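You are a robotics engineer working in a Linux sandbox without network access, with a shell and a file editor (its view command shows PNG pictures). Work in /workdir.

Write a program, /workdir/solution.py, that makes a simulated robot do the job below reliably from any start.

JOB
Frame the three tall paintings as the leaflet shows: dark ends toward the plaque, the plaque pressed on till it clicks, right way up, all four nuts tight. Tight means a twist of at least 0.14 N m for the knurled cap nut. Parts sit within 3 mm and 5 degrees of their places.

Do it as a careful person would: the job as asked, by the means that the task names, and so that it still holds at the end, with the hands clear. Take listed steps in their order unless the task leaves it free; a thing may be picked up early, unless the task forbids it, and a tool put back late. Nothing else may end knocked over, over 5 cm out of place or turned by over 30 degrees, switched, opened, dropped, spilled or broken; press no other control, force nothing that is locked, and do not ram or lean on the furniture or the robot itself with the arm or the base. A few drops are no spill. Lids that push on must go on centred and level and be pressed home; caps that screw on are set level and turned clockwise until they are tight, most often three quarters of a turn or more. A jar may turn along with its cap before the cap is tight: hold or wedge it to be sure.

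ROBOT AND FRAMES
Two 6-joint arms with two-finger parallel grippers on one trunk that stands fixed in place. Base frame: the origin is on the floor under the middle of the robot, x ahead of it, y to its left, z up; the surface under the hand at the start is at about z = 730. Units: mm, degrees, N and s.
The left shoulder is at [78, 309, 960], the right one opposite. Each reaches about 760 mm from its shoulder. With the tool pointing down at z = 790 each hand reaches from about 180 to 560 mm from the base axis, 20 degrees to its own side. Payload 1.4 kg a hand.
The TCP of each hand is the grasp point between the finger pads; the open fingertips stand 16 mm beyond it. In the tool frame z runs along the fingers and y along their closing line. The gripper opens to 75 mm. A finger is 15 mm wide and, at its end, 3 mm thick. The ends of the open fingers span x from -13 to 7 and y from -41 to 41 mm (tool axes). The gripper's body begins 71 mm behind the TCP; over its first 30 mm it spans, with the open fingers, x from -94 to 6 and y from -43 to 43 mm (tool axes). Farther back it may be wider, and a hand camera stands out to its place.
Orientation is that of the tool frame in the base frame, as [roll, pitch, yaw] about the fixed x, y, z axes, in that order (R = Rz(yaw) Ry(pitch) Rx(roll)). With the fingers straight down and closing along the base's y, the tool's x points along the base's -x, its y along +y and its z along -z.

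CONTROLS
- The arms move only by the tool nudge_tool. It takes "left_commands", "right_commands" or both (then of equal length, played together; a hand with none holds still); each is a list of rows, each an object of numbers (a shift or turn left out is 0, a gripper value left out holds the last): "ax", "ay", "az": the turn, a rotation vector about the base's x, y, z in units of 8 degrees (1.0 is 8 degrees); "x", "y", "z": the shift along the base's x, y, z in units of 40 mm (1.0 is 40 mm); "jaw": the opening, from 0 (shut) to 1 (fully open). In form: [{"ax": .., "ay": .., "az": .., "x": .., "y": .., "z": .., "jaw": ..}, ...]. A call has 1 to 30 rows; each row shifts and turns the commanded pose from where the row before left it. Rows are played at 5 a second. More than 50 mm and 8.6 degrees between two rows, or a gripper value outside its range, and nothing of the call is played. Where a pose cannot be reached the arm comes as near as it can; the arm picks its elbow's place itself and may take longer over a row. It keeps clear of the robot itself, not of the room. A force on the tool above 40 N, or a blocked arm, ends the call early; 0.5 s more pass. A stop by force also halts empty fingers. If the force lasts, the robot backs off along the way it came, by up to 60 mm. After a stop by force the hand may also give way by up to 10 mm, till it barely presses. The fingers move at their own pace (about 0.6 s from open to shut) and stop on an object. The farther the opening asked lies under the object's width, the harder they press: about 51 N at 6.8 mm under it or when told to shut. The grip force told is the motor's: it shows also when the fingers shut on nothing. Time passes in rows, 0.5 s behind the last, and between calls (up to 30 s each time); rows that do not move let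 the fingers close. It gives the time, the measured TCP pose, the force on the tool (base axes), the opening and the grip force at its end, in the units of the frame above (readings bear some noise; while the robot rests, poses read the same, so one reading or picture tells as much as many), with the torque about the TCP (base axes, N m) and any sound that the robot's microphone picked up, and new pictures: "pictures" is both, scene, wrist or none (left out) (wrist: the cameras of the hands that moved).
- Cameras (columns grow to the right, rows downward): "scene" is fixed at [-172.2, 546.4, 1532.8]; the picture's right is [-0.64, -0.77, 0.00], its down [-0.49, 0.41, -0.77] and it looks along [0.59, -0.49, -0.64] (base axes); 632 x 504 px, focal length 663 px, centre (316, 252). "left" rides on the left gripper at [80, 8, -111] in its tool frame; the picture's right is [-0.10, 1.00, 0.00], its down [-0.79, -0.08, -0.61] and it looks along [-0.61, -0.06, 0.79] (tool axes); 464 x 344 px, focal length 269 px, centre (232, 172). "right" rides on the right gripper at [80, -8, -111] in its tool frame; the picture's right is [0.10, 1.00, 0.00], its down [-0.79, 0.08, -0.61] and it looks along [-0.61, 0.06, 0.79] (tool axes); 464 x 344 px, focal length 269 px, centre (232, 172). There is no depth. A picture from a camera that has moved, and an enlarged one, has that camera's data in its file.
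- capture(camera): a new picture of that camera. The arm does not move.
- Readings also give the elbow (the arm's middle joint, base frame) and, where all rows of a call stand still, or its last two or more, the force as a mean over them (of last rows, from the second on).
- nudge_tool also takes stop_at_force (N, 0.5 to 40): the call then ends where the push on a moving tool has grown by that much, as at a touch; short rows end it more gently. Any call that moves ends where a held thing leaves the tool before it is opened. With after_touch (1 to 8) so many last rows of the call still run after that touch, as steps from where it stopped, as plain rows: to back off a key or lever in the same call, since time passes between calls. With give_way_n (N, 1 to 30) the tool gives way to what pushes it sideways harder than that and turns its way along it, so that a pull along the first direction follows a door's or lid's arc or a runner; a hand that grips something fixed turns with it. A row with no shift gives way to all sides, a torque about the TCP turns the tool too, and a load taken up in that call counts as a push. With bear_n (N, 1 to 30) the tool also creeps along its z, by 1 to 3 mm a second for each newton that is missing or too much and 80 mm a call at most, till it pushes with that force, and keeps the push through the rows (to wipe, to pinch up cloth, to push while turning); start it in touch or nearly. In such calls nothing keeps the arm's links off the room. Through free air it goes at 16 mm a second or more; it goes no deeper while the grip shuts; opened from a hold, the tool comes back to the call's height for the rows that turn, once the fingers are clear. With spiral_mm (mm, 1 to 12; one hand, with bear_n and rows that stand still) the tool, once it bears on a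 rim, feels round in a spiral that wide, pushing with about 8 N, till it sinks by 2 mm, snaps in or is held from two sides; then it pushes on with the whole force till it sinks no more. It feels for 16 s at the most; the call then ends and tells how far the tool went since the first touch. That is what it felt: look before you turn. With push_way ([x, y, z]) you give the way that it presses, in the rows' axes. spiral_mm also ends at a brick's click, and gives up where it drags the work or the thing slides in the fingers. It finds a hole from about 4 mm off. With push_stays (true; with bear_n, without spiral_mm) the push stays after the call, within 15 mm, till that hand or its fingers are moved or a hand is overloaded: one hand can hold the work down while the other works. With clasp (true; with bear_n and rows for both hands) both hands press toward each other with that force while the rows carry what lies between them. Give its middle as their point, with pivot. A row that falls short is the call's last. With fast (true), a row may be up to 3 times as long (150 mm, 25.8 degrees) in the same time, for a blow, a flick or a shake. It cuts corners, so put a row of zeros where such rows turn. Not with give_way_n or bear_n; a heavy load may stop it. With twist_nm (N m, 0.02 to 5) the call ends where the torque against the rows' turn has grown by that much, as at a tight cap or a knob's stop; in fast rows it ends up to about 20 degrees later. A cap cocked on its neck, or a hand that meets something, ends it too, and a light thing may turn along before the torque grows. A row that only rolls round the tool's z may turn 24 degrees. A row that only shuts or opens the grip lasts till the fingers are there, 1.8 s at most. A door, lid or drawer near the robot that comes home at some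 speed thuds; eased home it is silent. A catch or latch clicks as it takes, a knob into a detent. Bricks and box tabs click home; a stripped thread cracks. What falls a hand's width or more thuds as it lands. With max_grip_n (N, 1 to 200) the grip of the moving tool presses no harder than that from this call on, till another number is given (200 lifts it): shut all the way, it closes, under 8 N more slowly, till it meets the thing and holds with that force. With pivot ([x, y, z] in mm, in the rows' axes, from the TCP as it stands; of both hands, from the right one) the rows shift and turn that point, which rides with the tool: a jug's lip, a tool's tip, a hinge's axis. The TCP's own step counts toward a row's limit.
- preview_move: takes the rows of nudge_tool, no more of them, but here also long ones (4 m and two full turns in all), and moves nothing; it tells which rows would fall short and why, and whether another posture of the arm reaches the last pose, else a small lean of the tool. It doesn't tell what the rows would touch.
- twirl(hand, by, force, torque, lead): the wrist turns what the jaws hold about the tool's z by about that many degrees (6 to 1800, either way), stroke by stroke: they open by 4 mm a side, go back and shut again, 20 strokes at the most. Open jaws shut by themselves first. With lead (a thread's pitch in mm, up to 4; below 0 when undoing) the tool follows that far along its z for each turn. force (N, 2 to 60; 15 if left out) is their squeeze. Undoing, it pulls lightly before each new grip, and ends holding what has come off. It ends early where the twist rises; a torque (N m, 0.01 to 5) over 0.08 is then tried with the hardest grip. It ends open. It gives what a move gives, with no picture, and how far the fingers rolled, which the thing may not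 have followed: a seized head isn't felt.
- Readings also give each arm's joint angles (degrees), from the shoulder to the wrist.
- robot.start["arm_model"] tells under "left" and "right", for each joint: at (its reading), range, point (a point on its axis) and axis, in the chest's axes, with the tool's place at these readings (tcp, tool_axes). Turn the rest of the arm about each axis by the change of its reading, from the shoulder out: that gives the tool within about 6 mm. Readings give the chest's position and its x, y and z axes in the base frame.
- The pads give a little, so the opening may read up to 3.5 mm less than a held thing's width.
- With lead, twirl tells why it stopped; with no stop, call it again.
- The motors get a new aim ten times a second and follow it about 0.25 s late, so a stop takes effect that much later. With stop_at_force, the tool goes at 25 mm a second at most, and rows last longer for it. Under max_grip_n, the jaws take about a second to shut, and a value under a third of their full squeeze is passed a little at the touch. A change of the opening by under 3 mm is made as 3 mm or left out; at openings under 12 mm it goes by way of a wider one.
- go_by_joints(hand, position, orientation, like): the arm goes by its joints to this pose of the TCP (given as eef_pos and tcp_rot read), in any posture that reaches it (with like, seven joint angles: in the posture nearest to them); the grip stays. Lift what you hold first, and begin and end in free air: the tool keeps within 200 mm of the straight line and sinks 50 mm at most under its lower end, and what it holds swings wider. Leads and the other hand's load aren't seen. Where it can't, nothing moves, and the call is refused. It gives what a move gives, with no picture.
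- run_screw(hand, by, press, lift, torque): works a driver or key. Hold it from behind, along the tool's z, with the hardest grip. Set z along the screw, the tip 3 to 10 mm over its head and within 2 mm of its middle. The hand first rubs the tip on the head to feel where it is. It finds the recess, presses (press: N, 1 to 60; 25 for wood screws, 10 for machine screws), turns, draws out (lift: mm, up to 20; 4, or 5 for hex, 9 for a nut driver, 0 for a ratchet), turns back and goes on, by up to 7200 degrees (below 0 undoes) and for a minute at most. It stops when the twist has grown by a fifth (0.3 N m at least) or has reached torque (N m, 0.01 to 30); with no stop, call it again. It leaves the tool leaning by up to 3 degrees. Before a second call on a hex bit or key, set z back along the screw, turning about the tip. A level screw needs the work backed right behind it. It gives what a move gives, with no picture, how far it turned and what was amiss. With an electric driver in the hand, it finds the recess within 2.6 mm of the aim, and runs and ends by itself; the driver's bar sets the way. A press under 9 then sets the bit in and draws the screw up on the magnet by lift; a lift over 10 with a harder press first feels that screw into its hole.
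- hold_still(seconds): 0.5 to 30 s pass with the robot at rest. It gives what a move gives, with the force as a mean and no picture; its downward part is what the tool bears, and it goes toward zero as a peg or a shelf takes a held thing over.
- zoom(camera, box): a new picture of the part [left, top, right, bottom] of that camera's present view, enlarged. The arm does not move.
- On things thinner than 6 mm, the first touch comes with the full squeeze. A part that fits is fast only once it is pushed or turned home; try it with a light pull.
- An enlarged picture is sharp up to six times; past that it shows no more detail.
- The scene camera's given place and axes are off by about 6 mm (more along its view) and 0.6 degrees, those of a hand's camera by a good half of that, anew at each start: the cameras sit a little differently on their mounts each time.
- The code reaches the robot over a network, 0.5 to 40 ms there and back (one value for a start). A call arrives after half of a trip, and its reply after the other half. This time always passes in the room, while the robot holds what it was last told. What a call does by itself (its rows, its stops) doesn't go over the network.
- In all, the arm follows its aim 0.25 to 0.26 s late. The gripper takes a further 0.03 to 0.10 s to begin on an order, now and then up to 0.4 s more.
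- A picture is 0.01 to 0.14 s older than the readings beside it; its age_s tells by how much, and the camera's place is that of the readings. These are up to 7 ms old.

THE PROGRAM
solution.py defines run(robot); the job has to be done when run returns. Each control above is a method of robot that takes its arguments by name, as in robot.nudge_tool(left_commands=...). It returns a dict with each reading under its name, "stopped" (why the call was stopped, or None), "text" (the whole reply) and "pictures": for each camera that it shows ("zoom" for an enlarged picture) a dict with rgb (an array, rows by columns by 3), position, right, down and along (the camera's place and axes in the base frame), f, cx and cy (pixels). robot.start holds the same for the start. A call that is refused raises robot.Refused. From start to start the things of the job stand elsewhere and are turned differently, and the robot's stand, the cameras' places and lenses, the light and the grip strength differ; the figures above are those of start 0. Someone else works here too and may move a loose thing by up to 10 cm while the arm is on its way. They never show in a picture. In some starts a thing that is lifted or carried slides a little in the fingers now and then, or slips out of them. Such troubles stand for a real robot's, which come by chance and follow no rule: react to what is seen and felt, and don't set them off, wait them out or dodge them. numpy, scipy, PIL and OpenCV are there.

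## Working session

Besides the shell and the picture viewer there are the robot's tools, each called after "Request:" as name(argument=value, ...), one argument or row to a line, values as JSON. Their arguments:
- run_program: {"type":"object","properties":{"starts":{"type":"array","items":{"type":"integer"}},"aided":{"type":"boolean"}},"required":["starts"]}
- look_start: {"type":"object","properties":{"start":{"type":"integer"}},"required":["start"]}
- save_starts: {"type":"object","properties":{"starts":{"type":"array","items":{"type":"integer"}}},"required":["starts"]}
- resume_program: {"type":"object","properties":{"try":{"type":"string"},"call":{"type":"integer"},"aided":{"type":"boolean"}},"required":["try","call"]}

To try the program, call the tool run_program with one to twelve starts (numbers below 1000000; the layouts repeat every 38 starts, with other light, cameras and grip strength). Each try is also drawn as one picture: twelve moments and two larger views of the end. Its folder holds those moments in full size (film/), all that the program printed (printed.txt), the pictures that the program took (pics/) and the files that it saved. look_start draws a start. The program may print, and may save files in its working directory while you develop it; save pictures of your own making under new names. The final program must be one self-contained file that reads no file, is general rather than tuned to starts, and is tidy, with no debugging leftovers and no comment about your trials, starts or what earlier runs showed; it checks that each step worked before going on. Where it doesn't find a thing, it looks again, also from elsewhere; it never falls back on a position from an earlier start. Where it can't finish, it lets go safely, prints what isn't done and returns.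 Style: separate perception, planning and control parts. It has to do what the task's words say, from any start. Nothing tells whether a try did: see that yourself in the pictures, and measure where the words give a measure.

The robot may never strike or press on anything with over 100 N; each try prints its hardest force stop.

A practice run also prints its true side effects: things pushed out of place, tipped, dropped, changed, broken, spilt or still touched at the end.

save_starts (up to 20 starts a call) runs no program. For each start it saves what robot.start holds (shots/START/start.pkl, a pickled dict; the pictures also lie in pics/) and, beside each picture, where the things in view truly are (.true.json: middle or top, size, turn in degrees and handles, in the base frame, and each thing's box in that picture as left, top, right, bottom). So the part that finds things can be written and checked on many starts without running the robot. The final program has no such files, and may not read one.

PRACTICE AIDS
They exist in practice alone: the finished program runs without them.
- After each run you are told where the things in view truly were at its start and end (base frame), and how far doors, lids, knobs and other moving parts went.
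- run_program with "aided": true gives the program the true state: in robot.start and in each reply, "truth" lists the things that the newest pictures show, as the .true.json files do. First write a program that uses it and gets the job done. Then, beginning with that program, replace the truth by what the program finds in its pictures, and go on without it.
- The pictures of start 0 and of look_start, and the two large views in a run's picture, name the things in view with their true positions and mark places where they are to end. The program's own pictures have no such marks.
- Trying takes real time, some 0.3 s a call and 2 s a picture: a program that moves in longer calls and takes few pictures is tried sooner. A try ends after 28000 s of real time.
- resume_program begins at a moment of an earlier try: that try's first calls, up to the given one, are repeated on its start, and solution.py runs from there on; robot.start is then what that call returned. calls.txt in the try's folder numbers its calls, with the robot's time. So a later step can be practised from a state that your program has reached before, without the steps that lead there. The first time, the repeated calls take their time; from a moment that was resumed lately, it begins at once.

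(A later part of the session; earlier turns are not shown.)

```bash
cd /workdir && wc -l src/*.py && cat build.sh
```

```text
   145 src/a_geom.py
   209 src/b_shapes.py
   129 src/c_track.py
   259 src/d_world.py
    56 src/dev_fit.py
    75 src/dev_main.py
    17 src/dev_rec.py
   245 src/e_find.py
    20 src/exp10.py
    16 src/exp11.py
    16 src/exp12.py
    13 src/exp13.py
    17 src/exp14.py
    34 src/exp15.py
    31 src/exp16.py
    31 src/exp17.py
    46 src/exp2.py
    46 src/exp3.py
    43 src/exp4.py
    53 src/exp5.py
    33 src/exp6.py
    11 src/exp7.py
    14 src/exp8.py
    15 src/exp9.py
   399 src/f_plan.py
   203 src/g_control.py
   582 src/h_job.py
  2758 total
#!/bin/bash
cd /workdir; (echo "import os; os.environ['OPENBLAS_NUM_THREADS']='1'"; cat src/[a-h]_*.py src/dev_main.py src/$1.py) > solution.py; python3 -m pyflakes solution.py 2>/dev/null | head; python3 -c "exec(open('solution.py').read())"
```

```bash
cd /workdir && cat src/a_geom.py src/b_shapes.py
```

```text
import contextlib
import copy
import functools
import itertools
from collections import Counter
from typing import NamedTuple

import cv2
import numpy as np
from scipy.linalg import block_diag
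from scipy.spatial.transform import Rotation

# ======================================================================
# Geometry helpers. Poses are 4x4 matrices; lengths in mm, angles in degrees.
# ======================================================================

EX, EY, EZ = np.eye(3)


def unit(v):
    return np.asarray(v, float) / np.linalg.norm(v)


def grid(*axes):
    return np.array(list(itertools.product(*axes)), float)


def wrap(angle, period=360.0):
    return (angle + period / 2) % period - period / 2


def rot(vector):
    """Rotation matrix of a rotation vector."""
    return cv2.Rodrigues(np.radians(np.asarray(vector, float)))[0]


def rotvec(R):
    return Rotation.from_matrix(R).as_rotvec(degrees=True)


def pose(p=(0, 0, 0), R=None):
    T = np.eye(4)
    T[:3, 3] = p
    if R is not None:
        T[:3, :3] = R
    return T


def flat_pose(x, y, z, yaw=0.0):
    return pose((x, y, z), rot(EZ * yaw))


def inv(T):
    return pose(-T[:3, :3].T @ T[:3, 3], T[:3, :3].T)


def apply(T, points):
    return np.asarray(points, float) @ T[:3, :3].T + T[:3, 3]


def moved(T, step):
    """T shifted by step[:3] and turned about its own origin by step[3:], in the outer axes."""
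    return pose(T[:3, 3] + step[:3], rot(step[3:]) @ T[:3, :3])


def step_between(A, B):
    """The step for which moved(A, step) is B."""
    return np.r_[B[:3, 3] - A[:3, 3], rotvec(B[:3, :3] @ A[:3, :3].T)]


def shifted(T, shift):
    return pose(T[:3, 3] + shift, T[:3, :3])


def raised(T, height):
    return shifted(T, EZ * height)


def swung(T, centre, turn):
    """T turned about the upright line through centre."""
    return pose(centre, rot(EZ * turn)) @ shifted(T, -centre)


def yaw_of(T):
    return np.degrees(np.arctan2(T[1, 0], T[0, 0]))


def tilt_of(T):
    return np.degrees(np.arccos(np.clip(T[2, 2], -1, 1)))


# ======================================================================
# Arm kinematics. Joint 1 and joint 6 count anticlockwise seen from above for both arms.
# ======================================================================

BASES = {'left': np.array([60.0, 300.0, 960.0]), 'right': np.array([60.0, -300.0, 960.0])}
SHOULDER_OUT, UPPER_ARM, WRIST_DROP = 20.0, 264.0, 74.0
FOREARM, FOREARM_BEND = np.hypot(245.0, 60.0), np.degrees(np.arctan2(60.0, 245.0))
WRIST_IN_TOOL = np.array([-44.0, 0.0, -166.3])
TOOL_DOWN = np.diag([-1.0, 1.0, -1.0])
JOINT_LOW = np.array([-100.0, -40.0, 22.0, -84.0, -80.0, -115.0])
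JOINT_HIGH = np.array([100.0, 110.0, 170.0, 84.0, 80.0, 115.0])


def joint_axes(hand, q):
    """A point on each joint's axis, the axes, and the TCP's orientation."""
    upper, fore, last = np.radians([q[1], q[1] + q[2] - FOREARM_BEND, q[1] + q[2] + q[3]])
    links = [(0, 0, 0), (SHOULDER_OUT, 0, 0)]
    links += [(length * np.sin(a), 0, length * np.cos(a))
              for length, a in ((UPPER_ARM, upper), (FOREARM, fore), (WRIST_DROP, last))]
    swing = rot(EZ * q[0])
    pitched = swing @ rot(EY * (q[1] + q[2] + q[3] - 180))
    rolled = pitched @ rot(EX * q[4])
    points = BASES[hand] + np.cumsum(links + [(0, 0, 0)], axis=0) @ swing.T
    axes = np.array([EZ, swing[:, 1], swing[:, 1], swing[:, 1], pitched[:, 0], rolled[:, 2]])
    return points, axes, rolled @ rot(EZ * q[5]) @ TOOL_DOWN


def forward(hand, q):
    """Pose of the TCP at the joint angles q."""
    points, _, R = joint_axes(hand, q)
    return pose(points[5] - R @ WRIST_IN_TOOL, R)


def inverse(hand, T):
    """Joint angles for the TCP pose T (elbow up); beyond the arm's length, those of the stretched arm."""
    w = apply(T, WRIST_IN_TOOL) - BASES[hand]
    swing = np.degrees(np.arctan2(w[1], w[0]))
    M = rot(EZ * -swing) @ T[:3, :3] @ TOOL_DOWN
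    side = np.degrees(np.arcsin(np.clip(-M[1, 2], -1, 1)))
    last = np.degrees(np.arctan2(M[0, 2], M[2, 2])) + 180
    spin = np.degrees(np.arctan2(M[1, 0], M[1, 1]))
    r = np.hypot(w[0], w[1]) - SHOULDER_OUT - WRIST_DROP * np.sin(np.radians(last))
    z = w[2] - WRIST_DROP * np.cos(np.radians(last))
    c = np.clip((r * r + z * z - UPPER_ARM ** 2 - FOREARM ** 2) / (2 * UPPER_ARM * FOREARM), -1, 0.9925)
    bend = np.arccos(c)
    upper = np.degrees(np.arctan2(r, z) - np.arctan2(FOREARM * np.sin(bend), UPPER_ARM + FOREARM * c))
    elbow = np.degrees(bend) + FOREARM_BEND
    return np.array([swing, upper, elbow, last - upper - elbow, side, spin])


def jacobian(hand, q):
    """The TCP's step for one degree of each joint, in columns."""
    points, axes, R = joint_axes(hand, q)
    return np.c_[np.radians(np.cross(axes, points[5] - R @ WRIST_IN_TOOL - points)), axes].T

# ======================================================================
# Shapes of the parts. Each part's origin is the middle of its underside, x along its length.
# ======================================================================


class Shape:
    """Convex solids, which hide what lies behind them, and the edges that show in a picture."""

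    def __init__(self, size):
        self.size = np.array(size, float)
        self.normals, self.offsets = np.zeros((0, 8, 3)), np.zeros((0, 8))
        self.points, self.tangents = np.zeros((0, 3)), np.zeros((0, 3))
        self.turned = []

    def solid(self, normals, offsets):
        order = np.arange(8) % len(offsets)
        self.normals = np.concatenate([self.normals, [np.asarray(normals, float)[order]]])
        self.offsets = np.concatenate([self.offsets, [np.asarray(offsets, float)[order]]])

    def box(self, low, high):
        self.solid(np.r_[np.eye(3), -np.eye(3)], np.r_[high, -np.array(low)])

    def line(self, a, b, spacing):
        a, b = np.array(a, float), np.array(b, float)
        n = max(1, round(np.linalg.norm(b - a) / spacing))
        self.points = np.r_[self.points, a + np.outer((np.arange(n) + 0.5) / n, b - a)]
        self.tangents = np.r_[self.tangents, np.tile(unit(b - a), (n, 1))]

    def loop(self, corners, spacing):
        for a, b in zip(corners, np.roll(corners, -1, axis=0)):
            self.line(a, b, spacing)

    def ring(self, x, y, z, radius, n=10):
        a = np.arange(n) * 2 * np.pi / n
        self.points = np.r_[self.points, np.c_[x + radius * np.cos(a), y + radius * np.sin(a), np.full(n, z)]]
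        self.tangents = np.r_[self.tangents, np.c_[-np.sin(a), np.cos(a), np.zeros(n)]]

    def prism(self, outline, width, spacing):
        """Edges of an outline in x and z that is drawn out along y."""
        for y in (-width / 2, width / 2):
            self.loop([(x, y, z) for x, z in outline], spacing)
        for x, z in outline:
            self.line((x, -width / 2, z), (x, width / 2, z), min(spacing, 4))

    def block(self, length, width, height, spacing):
        self.box((-length / 2, -width / 2, 0), (length / 2, width / 2, height))
        self.prism([(-length / 2, 0), (length / 2, 0), (length / 2, height), (-length / 2, height)], width, spacing)

    def post(self, x, y, low, high, radius, levels):
        """An upright cylinder; its two sides show at so many levels."""
        a = np.arange(6) * np.pi / 3
        normals = np.r_[np.c_[np.cos(a), np.sin(a), np.zeros(6)], [EZ, -EZ]]
        self.solid(normals, np.r_[normals[:6] @ (x, y, 0) + 0.87 * radius, high, -low])
        self.turned += [(x, y, low + (high - low) * (i + 0.5) / levels, radius, 0.0) for i in range(levels)]

    def edges(self, eye):
        """Edge points and their directions as seen from eye (in the shape's frame), hidden ones included."""
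        if not self.turned:
            return self.points, self.tangents
        x, y, z, radius, slope = np.array(self.turned).T
        dx, dy = eye[0] - x, eye[1] - y
        c = (radius + slope * (eye[2] - z)) / np.maximum(np.hypot(dx, dy), 1e-6)
        shown = np.abs(c) < 1
        points, tangents = [self.points], [self.tangents]
        for side in (-1, 1):
            a = np.arctan2(dy, dx) + side * np.arccos(np.clip(c, -1, 1))
            points.append(np.c_[x + radius * np.cos(a), y + radius * np.sin(a), z][shown])
            tangents.append(np.c_[slope * np.cos(a), slope * np.sin(a), np.ones(len(a))][shown])
        return np.concatenate(points), np.concatenate(tangents)

    def hides(self, points, eye, grow=-0.25):
        """Which points (in the shape's frame) have one of the solids between them and eye."""
        normals = self.normals.reshape(-1, 3)
        gap = (self.offsets.ravel() + grow - points @ normals.T).reshape(len(points), -1, 8)
        rate = ((eye - points) @ normals.T).reshape(gap.shape)
        rate[np.abs(rate) < 1e-9] = 1e-9
        t = gap / rate
        enter = np.where(rate < 0, t, 0).max(axis=2)
        leave = np.where(rate > 0, t, 1).min(axis=2)
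        return (np.maximum(enter, 0) < leave).any(axis=1)

    def distance(self, points):
        """How far the nearest of the points (in the shape's frame) lies outside the solids, at least."""
        beyond = points @ self.normals.reshape(-1, 3).T - self.offsets.ravel()
        return beyond.reshape(len(points), -1, 8).max(axis=2).min()

    def corners(self):
        return grid((-0.5, 0.5), (-0.5, 0.5), (0, 1)) * self.size


TABLE_Z, TRAY_TOP, BOARD_TOP, PAINTING_TOP = 730.0, 8.0, 10.0, 33.0
COLUMNS, PEG_ROWS, PEG_TOP = (-64, 0, 64), (-25, 45), 20.0
PLAQUE_Y, PIN_TOP = -66.0, 17.0
STUD_X, STUD_Y, STUD_TOP = 110.0, 90.0, 44.0
NUT_SEAT, THREAD_LENGTH, PITCH = 34.8, 5.6, 1.0


def board_shape():
    shape = Shape((238, 198, BOARD_TOP))
    shape.box((-119, -99, 0), (119, 99, BOARD_TOP))
    shape.prism([(-119, 2), (119, 2), (119, BOARD_TOP), (-119, BOARD_TOP)], 198, 6)
    for x, y in itertools.product(COLUMNS, PEG_ROWS):
        shape.post(x, y, BOARD_TOP, PEG_TOP - 1, 3.0, 3)
        shape.ring(x, y, PEG_TOP - 0.5, 2.6, 8)
    for x, y in itertools.product((-STUD_X, STUD_X), (-STUD_Y, STUD_Y)):
        shape.post(x, y, BOARD_TOP, STUD_TOP - 10, 2.75, 6)
        shape.post(x, y, STUD_TOP - 10, STUD_TOP - 1, 2.75, 6)
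        shape.ring(x, y, STUD_TOP - 0.5, 2.4, 10)
    for x in (-20, 20):
        shape.post(x, PLAQUE_Y, BOARD_TOP, PIN_TOP - 1.5, 2.4, 2)
    for a, b in ((28.3, 5.6), (29.7, 7.0)):
        shape.loop([(x, PLAQUE_Y + y, BOARD_TOP) for x, y in ((-a, -b), (a, -b), (a, b), (-a, b))], 6)
    return shape


def block_shape(size, spacing, holes=()):
    shape = Shape(size)
    shape.block(*size, spacing)
    for x in holes:
        shape.ring(x, 0, size[2], 3.45, 12)
    return shape


def plaque_shape():
    """What shows of the plaque's top is its bright face, inside the bevel."""
    shape = block_shape((60, 16, 14), 3)
    top = shape.points[:, 2] == 14
    shape.points[top, :2] = np.clip(shape.points[top, :2], (-29.15, -7.15), (29.15, 7.15))
    return shape


def rail_shape(length, tabs_low):
    shape = Shape((length, 18, 24))
    end, lap = length / 2, length / 2 - 18.5
    full, cut = (0, 24) if tabs_low else (24, 0)
    shape.box((-lap, -9, 0), (lap, 9, 24))
    shape.box((-end, -9, min(full, 12)), (end, 9, max(full, 12)))
    half = [(end, full), (end, 12), (lap, 12), (lap, cut)]
    shape.prism(half + [(-x, z) for x, z in half[::-1]], 18, 5)
    for x in (9 - end, end - 9):
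        shape.ring(x, 0, max(full, 12), 3.85, 12)
        shape.ring(x, 0, min(full, 12), 3.85, 12)
    return shape


def nut_shape():
    shape = Shape((19, 19, 16))
    shape.post(0, 0, 0, 11, 9.4, 5)
    shape.ring(0, 0, 0, 9.4, 24)
    shape.ring(0, 0, 0, 3.2, 18)
    shape.ring(0, 0, 11, 9.4, 24)
    for a in np.radians(np.arange(10, 90, 10)):
        shape.turned.append((0, 0, 11 + 5 * np.sin(a), 8.7 * np.cos(a), -8.7 / 5 * np.tan(a)))
    return shape


PAINTING = block_shape((120, 50, 16), 4)
SHAPES = {'board': board_shape(), 'cleat': block_shape((106, 36, 14), 4, (-35, 35)),
          'orange painting': PAINTING, 'pink painting': PAINTING, 'blue painting': PAINTING,
          'plaque': plaque_shape(), 'long rail': rail_shape(238, True),
          'short rail': rail_shape(198, False), 'nut': nut_shape()}

# The hand, in its tool frame. A finger's sections: height over the tip, back edge, outer and inner face.
FINGER_TIP, FINGER_FRONT, FULL_OPENING = 16.0, 6.0, 75.0
FINGER_SECTIONS = np.array([(0, -8.5, 3.2, 0.5), (28, -36.5, 8.2, 1.2), (50, -58.5, 17.5, 2.2), (68, -94.0, 24.0, 2.2),
                            (88, -94.0, 26.0, 2.2)])
PAD = pose((-2, 0, 10))
PALM = grid((-94, 6), (-45, 45), (-64, -101))
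HAND_BULK = np.r_[grid(np.linspace(-94, 6, 9), np.linspace(-43, 43, 8), [-71]),
                  grid(np.linspace(-94, 6, 9), (-50, 50), (-101, -150)),
                  grid((66, 78, 90, 102), (-20, -7, 7, 20), (-100, -134))]


def finger_sections(opening):
    """For each of the two fingers, the corners of its sections."""
    return np.array([[[(x, side * (opening / 2 + y), FINGER_TIP - up) for x in (back, FINGER_FRONT) for y in faces]
                      for up, back, *faces in FINGER_SECTIONS] for side in (-1, 1)])


@functools.lru_cache(maxsize=64)
def finger_points(opening):
    """Points all over the two fingers."""
    points = []
    for up in (0, 3, 6, 10, 14, 19, 25, 32, 40, 50, 60, 68):
        back, thick = (np.interp(up, FINGER_SECTIONS[:, 0], FINGER_SECTIONS[:, k]) for k in (1, 2))
        across = np.array([-thick, 0, opening, opening + thick]) - opening / 2
        points.append(grid(np.linspace(back, FINGER_FRONT, 4 + up // 6), across, [FINGER_TIP - up]))
    return np.concatenate(points)


def open_hand_shape(hand):
    """The outline of the open hand as its own camera sees it."""
    shape = Shape((100, 120, 90))
    shape.box((-94, -43, -101), (-90, 43, -95))
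    outline = [(6, 59.8, -45.5), (6, 45.7, -11.5), (6, 40.7, 15.8), (6, 38.0, 15.8), (-8.5, 38.4, 15.8), (-48.5, 41.2, -23.5)]
    for side in (-1, 1):
        corners = np.array(outline) * (1, side, 1)
        for a, b in zip(corners, corners[1:]):
            shape.line(a, b, 2)
    side = 1 if hand == 'left' else -1
    shape.line((6, 5 * side, -64), (6, 22 * side, -64), 2)
    return shape


def camera_in_tool(hand):
    side = 1 if hand == 'left' else -1
    R = rot(EZ * 5.6 * side) @ rot(EY * -37.7) @ rot(EZ * 90)
    return pose(rot(EZ * 5.6 * side) @ (80.8, -0.4 * side, -110.7), R)
```

```bash
cd /workdir && cat src/c_track.py src/d_world.py
```

```text
# ======================================================================
# Perception: fitting a shape's edges to pictures
# ======================================================================


class View:
    """A wrist picture with the arm's state when it was taken. World.aim gives it its camera pose, T."""

    def __init__(self, hand, picture, joints, lag, opening, mount):
        self.hand, self.joints, self.lag, self.opening = hand, joints, lag, opening
        self.rgb = np.asarray(picture['rgb'], np.float32)
        self.f, self.centre = picture['f'], np.array([picture['cx'], picture['cy']]) - 0.5
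        self.size = np.array(self.rgb.shape[1::-1])
        self.mask_hand(mount)

    def mask_hand(self, mount):
        """Marks what the hand hides, given the camera's pose on it."""
        self.T, self.clear = mount, np.ones(self.rgb.shape[:2], np.uint8)
        fingers = finger_sections(self.opening)
        for piece in [PALM] + [finger[k:k + 2].reshape(-1, 3) for finger in fingers for k in range(len(finger) - 1)]:
            cv2.fillConvexPoly(self.clear, cv2.convexHull(self.project(piece)[0].round().astype(np.int32)), 0)
        self.clear = cv2.erode(self.clear, np.ones((int(self.f / 70) | 1,) * 2))

    def project(self, points):
        c = (points - self.T[:3, 3]) @ self.T[:3, :3]
        return self.centre + self.f * c[..., :2] / np.maximum(c[..., 2:], 1.0), c[..., 2]

    def shows(self, points):
        """Which points lie inside the picture and not behind the hand."""
        uv, depth = self.project(points)
        inside = ((uv >= 3) & (uv <= self.size - 4)).all(axis=-1) & (depth > 30)
        pixel = np.clip(uv, 0, self.size - 1).round().astype(int)
        return inside & (self.clear[pixel[..., 1], pixel[..., 0]] > 0)

    def sample(self, uv, image=None):
        uv = np.asarray(uv, np.float32)
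        return cv2.remap(self.rgb if image is None else image, uv[..., 0], uv[..., 1], cv2.INTER_LINEAR,
                         borderMode=cv2.BORDER_REPLICATE)


def edge_candidates(view, uv, normal, reach, keep=4):
    """Offsets (pixels along normal) and strengths of the colour edges near the points uv."""
    steps = np.arange(-reach - 2, reach + 3)
    line = uv[:, None] + steps[:, None] * normal[:, None]
    tangent = (normal @ [[0, 1], [-1, 0]])[:, None]
    strips = [view.sample(line + k * tangent) for k in (-2, -1, 0, 1, 2)]
    profile = sum(strips) / 5
    across = np.linalg.norm(profile[:, 2:] - profile[:, :-2], axis=2) / 2
    along = np.linalg.norm(strips[4] + strips[3] - strips[1] - strips[0], axis=2)[:, 2:-2] / 6
    before, here, after = across[:, :-2], across[:, 1:-1], across[:, 2:]
    floor = 2.0 + 0.035 * np.linalg.norm(profile, axis=2)[:, 2:-2]
    strength = np.where((here > before) & (here >= after), here ** 2 / (here ** 2 + floor ** 2 + 6 * along ** 2), 0)
    offset = steps[2:-2] + 0.5 * (before - after) / np.minimum(before - 2 * here + after, -1e-6)
    best = np.argsort(-strength, axis=1)[:, :keep]
    return np.take_along_axis(offset, best, 1), np.take_along_axis(strength, best, 1)


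def unhidden(view, points, bodies):
    """Which points the view shows past the bodies, a list of (shape, pose)."""
    shown = view.shows(points)
    for shape, T in bodies:
        if shown.any():
            back = inv(T)
            shown[shown] = ~shape.hides(apply(back, points[shown]), apply(back, view.T[:3, 3]))
    return shown


def visible_edges(view, shape, T, others):
    """Pixels and picture normals of the shape's edge points, and how far a step of T moves them along these."""
    points, tangents = shape.edges(apply(inv(T), view.T[:3, 3]))
    points, tangents = apply(T, points), tangents @ T[:3, :3].T
    uv, depth = view.project(points)
    run = view.project(points + 0.1 * tangents)[0] - uv
    length = np.linalg.norm(run, axis=1)
    keep = unhidden(view, points, [(shape, T)] + others) & (length * depth > 0.02 * view.f)
    normal = (run[keep] / length[keep, None]) @ [[0, -1], [1, 0]]
    slope = np.c_[normal, -(normal * (uv[keep] - view.centre)).sum(1) / view.f]
    gradient = slope * (view.f / depth[keep, None]) @ view.T[:3, :3].T
    return uv[keep], normal, np.c_[gradient, np.radians(np.cross(points[keep] - T[:3, 3], gradient))]


def settle(J, offset, strength, steps, pull, info, widths):
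    """Moves each trial step towards the nearest agreement with the edges, through ever narrower tolerances."""
    outer = (J[:, :, None] * J[:, None]).reshape(len(J), 36)
    for width in widths:
        miss = offset[None] - (steps @ J.T)[:, :, None]
        share = strength * np.exp(-0.5 * (miss / width) ** 2)
        total = share.sum(2)
        weight = 0.5 / (total + 0.15) / width ** 2
        H = ((total * weight) @ outer).reshape(-1, 6, 6) + info
        b = ((share * miss).sum(2) * weight) @ J - (steps + pull) @ info
        steps = steps + np.linalg.solve(H, b[..., None])[..., 0]
    miss = offset[None] - (steps @ J.T)[:, :, None]
    return steps, (strength * np.exp(-0.5 * (miss / widths[-1]) ** 2)).max(2), H


class Fit(NamedTuple):
    T: np.ndarray
    cov: np.ndarray
    match: float
    count: int


def fit_edges(views, shape, start, cov, others):
    """The pose near start, within about cov, at which the shape's edges lie on those in the views."""
    info, T = np.linalg.inv(cov), start
    for stage in range(3):
        edges = [(view, *visible_edges(view, shape, T, others)) for view in views]
        edges = [e for e in edges if len(e[1]) >= 6]
        if not edges:
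            return Fit(start, cov, 0.0, 0)
        J = np.concatenate([e[3] for e in edges])
        doubt = np.sqrt(((J @ cov) * J).sum(1).max()) if stage == 0 else 0.0
        reach = int(np.clip(2.5 * doubt, 5, 45))
        found = [edge_candidates(view, uv, normal, reach, 4 if reach < 20 else 6) for view, uv, normal, _ in edges]
        offset, strength = (np.concatenate(part) for part in zip(*found))
        steps, widths = np.zeros((1, 6)), (1.5, 1, 1)
        if doubt > 1:
            trials = np.random.default_rng(0).multivariate_normal(np.zeros(6), cov, int(min(8 * doubt, 100)))
            steps, widths = np.r_[steps, trials], np.geomspace(np.clip(doubt / 2, 1.5, 6), 1.3, 8)
            few = slice(None, None, len(J) // 250 + 1)
            J, offset, strength = J[few], offset[few], strength[few]
        pull = step_between(start, T)
        steps, match, H = settle(J, offset, strength, steps, pull, info, widths)
        best = (match.sum(1) - 0.5 * (((steps + pull) @ info) * (steps + pull)).sum(1)).argmax()
        T = moved(T, steps[best])
    return Fit(T, np.linalg.inv(H[best]), float(match[best].mean()), len(J))


# ======================================================================
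# Perception: one Kalman filter over the errors of both arms and the poses of all things
# ======================================================================

# A joint's error has four causes: a fixed offset, sag under the hand's weight, give under the motor's torque and a
# rest that is new at each pose. Usual values and spreads, in degrees:
JOINT_ERRORS = np.array([(0, 0.4, 0, 0, 0, 0), (0, 0, 0.15, 0.5, 0.1, 0),
                         (-0.29, -0.07, -0.04, -0.1, -0.25, -0.14), (0, 0, 0, 0, 0, 0)])
JOINT_SPREAD = np.array([(1.2, 2, 2.8, 2.8, 2, 3), (0.01, 0.2, 0.25, 0.4, 0.3, 0.01),
                         (0.12, 0.04, 0.08, 0.07, 0.1, 0.07), (0.08, 0.07, 0.07, 0.1, 0.1, 0.1)])
STAND_TILT = {'left': (0.27, -0.7, 0), 'right': (-0.27, -0.7, 0)}
STAND_SPREAD = np.array([4.0, 3.0, 2.5, 0.25, 0.35, 0.01])
MOUNT_SPREAD = np.array([3.0, 3.0, 3.0, 0.3, 0.3, 0.3])


def least_match(kind):
    """The share of its edges that must be found to be sure of a thing. A nut mirrors what is around it."""
    return 0.33 if kind == 'nut' else 0.45


def match_of(tally):
    """The share of edge points that matched; None where hardly any showed."""
    return tally[0] / tally[1] if tally[1] >= 20 else None


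def lever(F, T):
    """Takes a step of the pose F into the step of the pose T that is fixed to it."""
    G = np.eye(6)
    G[:3, 3:] = np.radians(np.cross(np.eye(3), T[:3, 3] - F[:3, 3]).T)
    return G


def both(R):
    return np.kron(np.eye(2), R)


class Frame:
    """A pose that hangs on a parent: a hand, the board or, for None, the room."""

    def __init__(self, parent, local, columns):
        self.parent, self.local, self.columns = parent, local, columns

    def locate(self, n):
        F, G = self.parent.locate(n) if self.parent else (np.eye(4), np.zeros((6, n)))
        T = F @ self.local
        G = lever(F, T) @ G
        G[:, self.columns] += both(F[:3, :3])
        return T, G

    @property
    def T(self):
        return self.parent.T @ self.local if self.parent else self.local

    def correct(self, change):
        self.local = moved(self.local, change)


class Thing(Frame):
    def __init__(self, kind, local, columns):
        super().__init__(None, local, columns)
        self.kind = kind

    @property
    def shape(self):
        return SHAPES[self.kind]

    @property
    def middle(self):
        return apply(self.T, EZ * self.shape.size[2] / 2)

    def doubt(self, spread, about=None):
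        """The covariance of a step of this spread in the thing's own frame, or in the frame about (in its parent's)."""
        about = self.local if about is None else about
        G = lever(about, self.local) @ both(about[:3, :3])
        return G @ np.diag(np.square(spread)) @ G.T

    def slack(self):
        """The covariance of a move that it may have made unseen: in the fingers, on the board or over the table."""
        spin = self.kind != 'nut'
        if isinstance(self.parent, Tool):
            return self.doubt((2.5, 0.3, 2.5, 0.5, 5, 0.5 * spin), PAD)
        if self.parent:
            return self.doubt((1.5, 1.5, 4, 2, 2, spin))
        return self.doubt((4, 4, 0, 0, 0, 3 * spin), pose(self.middle))


class Tool:
    """Where a hand truly is, given its arm's joint readings and how far these lag behind the command."""

    def __init__(self, hand, stand, columns):
        self.hand, self.stand, self.columns = hand, stand, columns
        self.errors = JOINT_ERRORS.copy()
        self.joints, self.lag = np.zeros(6), np.zeros(6)

    def causes(self, q, lag):
        J = jacobian(self.hand, q)
        weight_at = forward(self.hand, q)[:3, :3] @ (-35, 0, -110)
        load = -(np.degrees(J[2]) + np.cross(J[3:].T, weight_at)[:, 2]) / 100
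        return np.array([np.ones(6), load, np.clip(lag, -4, 4), np.ones(6)])

    def footing(self):
        return self.stand.T @ pose(-BASES[self.hand])

    def true_pose(self, q, lag):
        return self.footing() @ forward(self.hand, q + (self.errors * self.causes(q, lag)).sum(0))

    def rough_reading_for(self, T):
        return inverse(self.hand, inv(self.footing()) @ T) - self.errors[0]

    def reading_for(self, T):
        """The joint readings at which the hand truly has the pose T."""
        q = self.rough_reading_for(T)
        return q - (self.errors * self.causes(q, np.zeros(6)))[1:].sum(0)

    def locate(self, n):
        F, G = self.stand.locate(n)
        T, causes = self.T, self.causes(self.joints, self.lag)
        J = jacobian(self.hand, self.angles)
        G = lever(F, T) @ G
        G[:, self.columns] = np.hstack([J * cause for cause in causes])
        return T, G

    @property
    def angles(self):
        return self.joints + (self.errors * self.causes(self.joints, self.lag)).sum(0)

    @property
    def T(self):
        return self.true_pose(self.joints, self.lag)

    def correct(self, change):
        self.errors += change.reshape(4, 6)


class World:
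    def __init__(self):
        self.cov = np.zeros((0, 0))
        self.stands = {hand: Frame(None, pose(BASES[hand], rot(STAND_TILT[hand])), self.allot(STAND_SPREAD))
                       for hand in BASES}
        self.tools = {hand: Tool(hand, stand, self.allot(JOINT_SPREAD.ravel())) for hand, stand in self.stands.items()}
        self.cameras = {hand: Frame(tool, camera_in_tool(hand), self.allot(MOUNT_SPREAD))
                        for hand, tool in self.tools.items()}
        self.things, self.fixtures, self.casts = [], {}, {}
        self.board = self.add('board', flat_pose(0, 0, 0), np.ones(6))

    def allot(self, spread):
        n = len(self.cov)
        self.cov = block_diag(self.cov, np.diag(np.square(spread)))
        return np.arange(n, len(self.cov))

    def forget(self, columns, cov):
        self.cov[columns], self.cov[:, columns] = 0, 0
        self.cov[np.ix_(columns, columns)] = cov

    def add(self, kind, T, spread):
        thing = Thing(kind, T, self.allot(spread))
        self.put(thing, None, T, spread)
        self.things.append(thing)
        return thing

    def loose_parts(self):
        return [thing for thing in self.things[1:] if thing.parent is None]

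    def assembly(self):
        """The board and what has been fitted to it."""
        return [self.board] + [thing for thing in self.things if thing.parent is self.board]

    def put(self, thing, parent, local, spread, about=None):
        """Hangs thing on parent, with that doubt about its pose there."""
        thing.parent, thing.local = parent, local
        self.forget(thing.columns, thing.doubt(spread, about))

    def loosen(self, thing, cov):
        self.cov[np.ix_(thing.columns, thing.columns)] += cov

    def bodies(self, but=None):
        return [(thing.shape, thing.T) for thing in self.things if thing is not but]

    def fit_mount(self, views):
        """Finds the camera's place on a hand from the open fingers, which alone stay sharp in the mean of its views."""
        hand, camera = views[0].hand, self.cameras[views[0].hand]
        mean = copy.copy(views[0])
        mean.rgb, mean.T = np.mean([view.rgb for view in views], axis=0), camera_in_tool(hand)
        mean.clear = np.ones_like(mean.clear)
        G = lever(mean.T, np.eye(4))
        fit = fit_edges([mean], open_hand_shape(hand), np.eye(4), G @ np.diag(MOUNT_SPREAD ** 2) @ G.T, [])
        if fit.match > 0.55:
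            camera.local = inv(fit.T) @ mean.T
            G = np.linalg.inv(G)
            self.forget(camera.columns, G @ (fit.cov + np.diag([0.3, 0.15, 0.3, 0.1, 0.1, 0.1]) ** 2) @ G.T)
            for view in views:
                view.mask_hand(camera.local)

    def aim(self, view):
        tool = self.tools[view.hand]
        tool.errors[3] = 0
        view.T = tool.true_pose(view.joints, view.lag) @ self.cameras[view.hand].local
        return view

    def enter(self, view):
        """Makes view the one that the next observations come from."""
        tool = self.tools[view.hand]
        tool.joints, tool.lag, tool.errors[3] = view.joints, view.lag, 0
        self.forget(tool.columns[18:], np.diag(JOINT_SPREAD[3] ** 2))
        self.cov[tool.columns[:6], tool.columns[:6]] += 0.01 ** 2

    def correct(self, change):
        self.cov = (self.cov + self.cov.T) / 2
        for part in [*self.stands.values(), *self.tools.values(), *self.cameras.values(), *self.things]:
            part.correct(change[part.columns])

    def constrain(self, thing, step, spread):
        """Takes in that a thing's middle truly lies a step from where it was thought to be, within spread."""
        T, G = thing.locate(len(self.cov))
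        G = lever(T, pose(thing.middle)) @ G
        gain = self.cov @ G.T @ np.linalg.inv(G @ self.cov @ G.T + np.diag(np.square(spread)))
        self.cov = self.cov - gain @ G @ self.cov
        self.correct(gain @ step)

    def observe(self, view, thing, least=None, restless=False):
        """Fits thing, which may have moved if restless, in the entered view. A good match corrects the filter."""
        n, least = len(self.cov), least or least_match(thing.kind)
        view.T, eye = self.cameras[view.hand].locate(n)
        T, G = thing.locate(n)
        G = G - lever(view.T, T) @ eye
        turn, ray = np.degrees(0.25 / thing.shape.size[0]), np.r_[thing.middle - view.T[:3, 3], 0, 0, 0]
        # Half a pixel's error in its outline makes a thing seem nearer or farther.
        ray *= np.linalg.norm(ray) / view.f / thing.shape.size[0]
        doubt = G @ self.cov @ G.T + np.diag(np.square([0.12, 0.12, 0.2, 2 * turn, 2 * turn, turn])) + np.outer(ray, ray)
        fit = fit_edges([view], thing.shape, T, doubt, self.bodies(thing))
        if restless and fit.match < 0.8 and fit.count >= 20:
            wider = doubt + G[:, thing.columns] @ thing.slack() @ G[:, thing.columns].T
            other = fit_edges([view], thing.shape, T, wider, self.bodies(thing))
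            if other.match > max(fit.match + 0.05 + 5 / fit.count, least + 0.1) and other.count > 0.7 * fit.count:
                note('   jumped', thing.kind, fit.match, other.match, step_between(T, other.T))
                self.loosen(thing, thing.slack())
                fit, doubt = other, wider
        if fit.match >= least and fit.count >= 12:
            gain = self.cov @ G.T @ np.linalg.inv(doubt)
            self.cov = self.cov - gain @ (doubt - fit.cov) @ gain.T
            self.correct(gain @ step_between(T, fit.T))
        return fit

    def absorb(self, views, things, **options):
        """Observes the things in all views. Returns for each thing how many of its edge points matched and showed."""
        present = [(tool, tool.joints, tool.lag) for tool in self.tools.values()]
        tallies, joints = np.zeros((len(things), 2)), None
        for view in views:
            if view.joints is not joints:
                self.enter(view)
            joints = view.joints
            for tally, thing in zip(tallies, things):
                fit = self.observe(view, thing, **options)
                tally += fit.match * fit.count, fit.count
        for tool, joints, lag in present:
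            tool.joints, tool.lag = joints, lag
        return tallies
```

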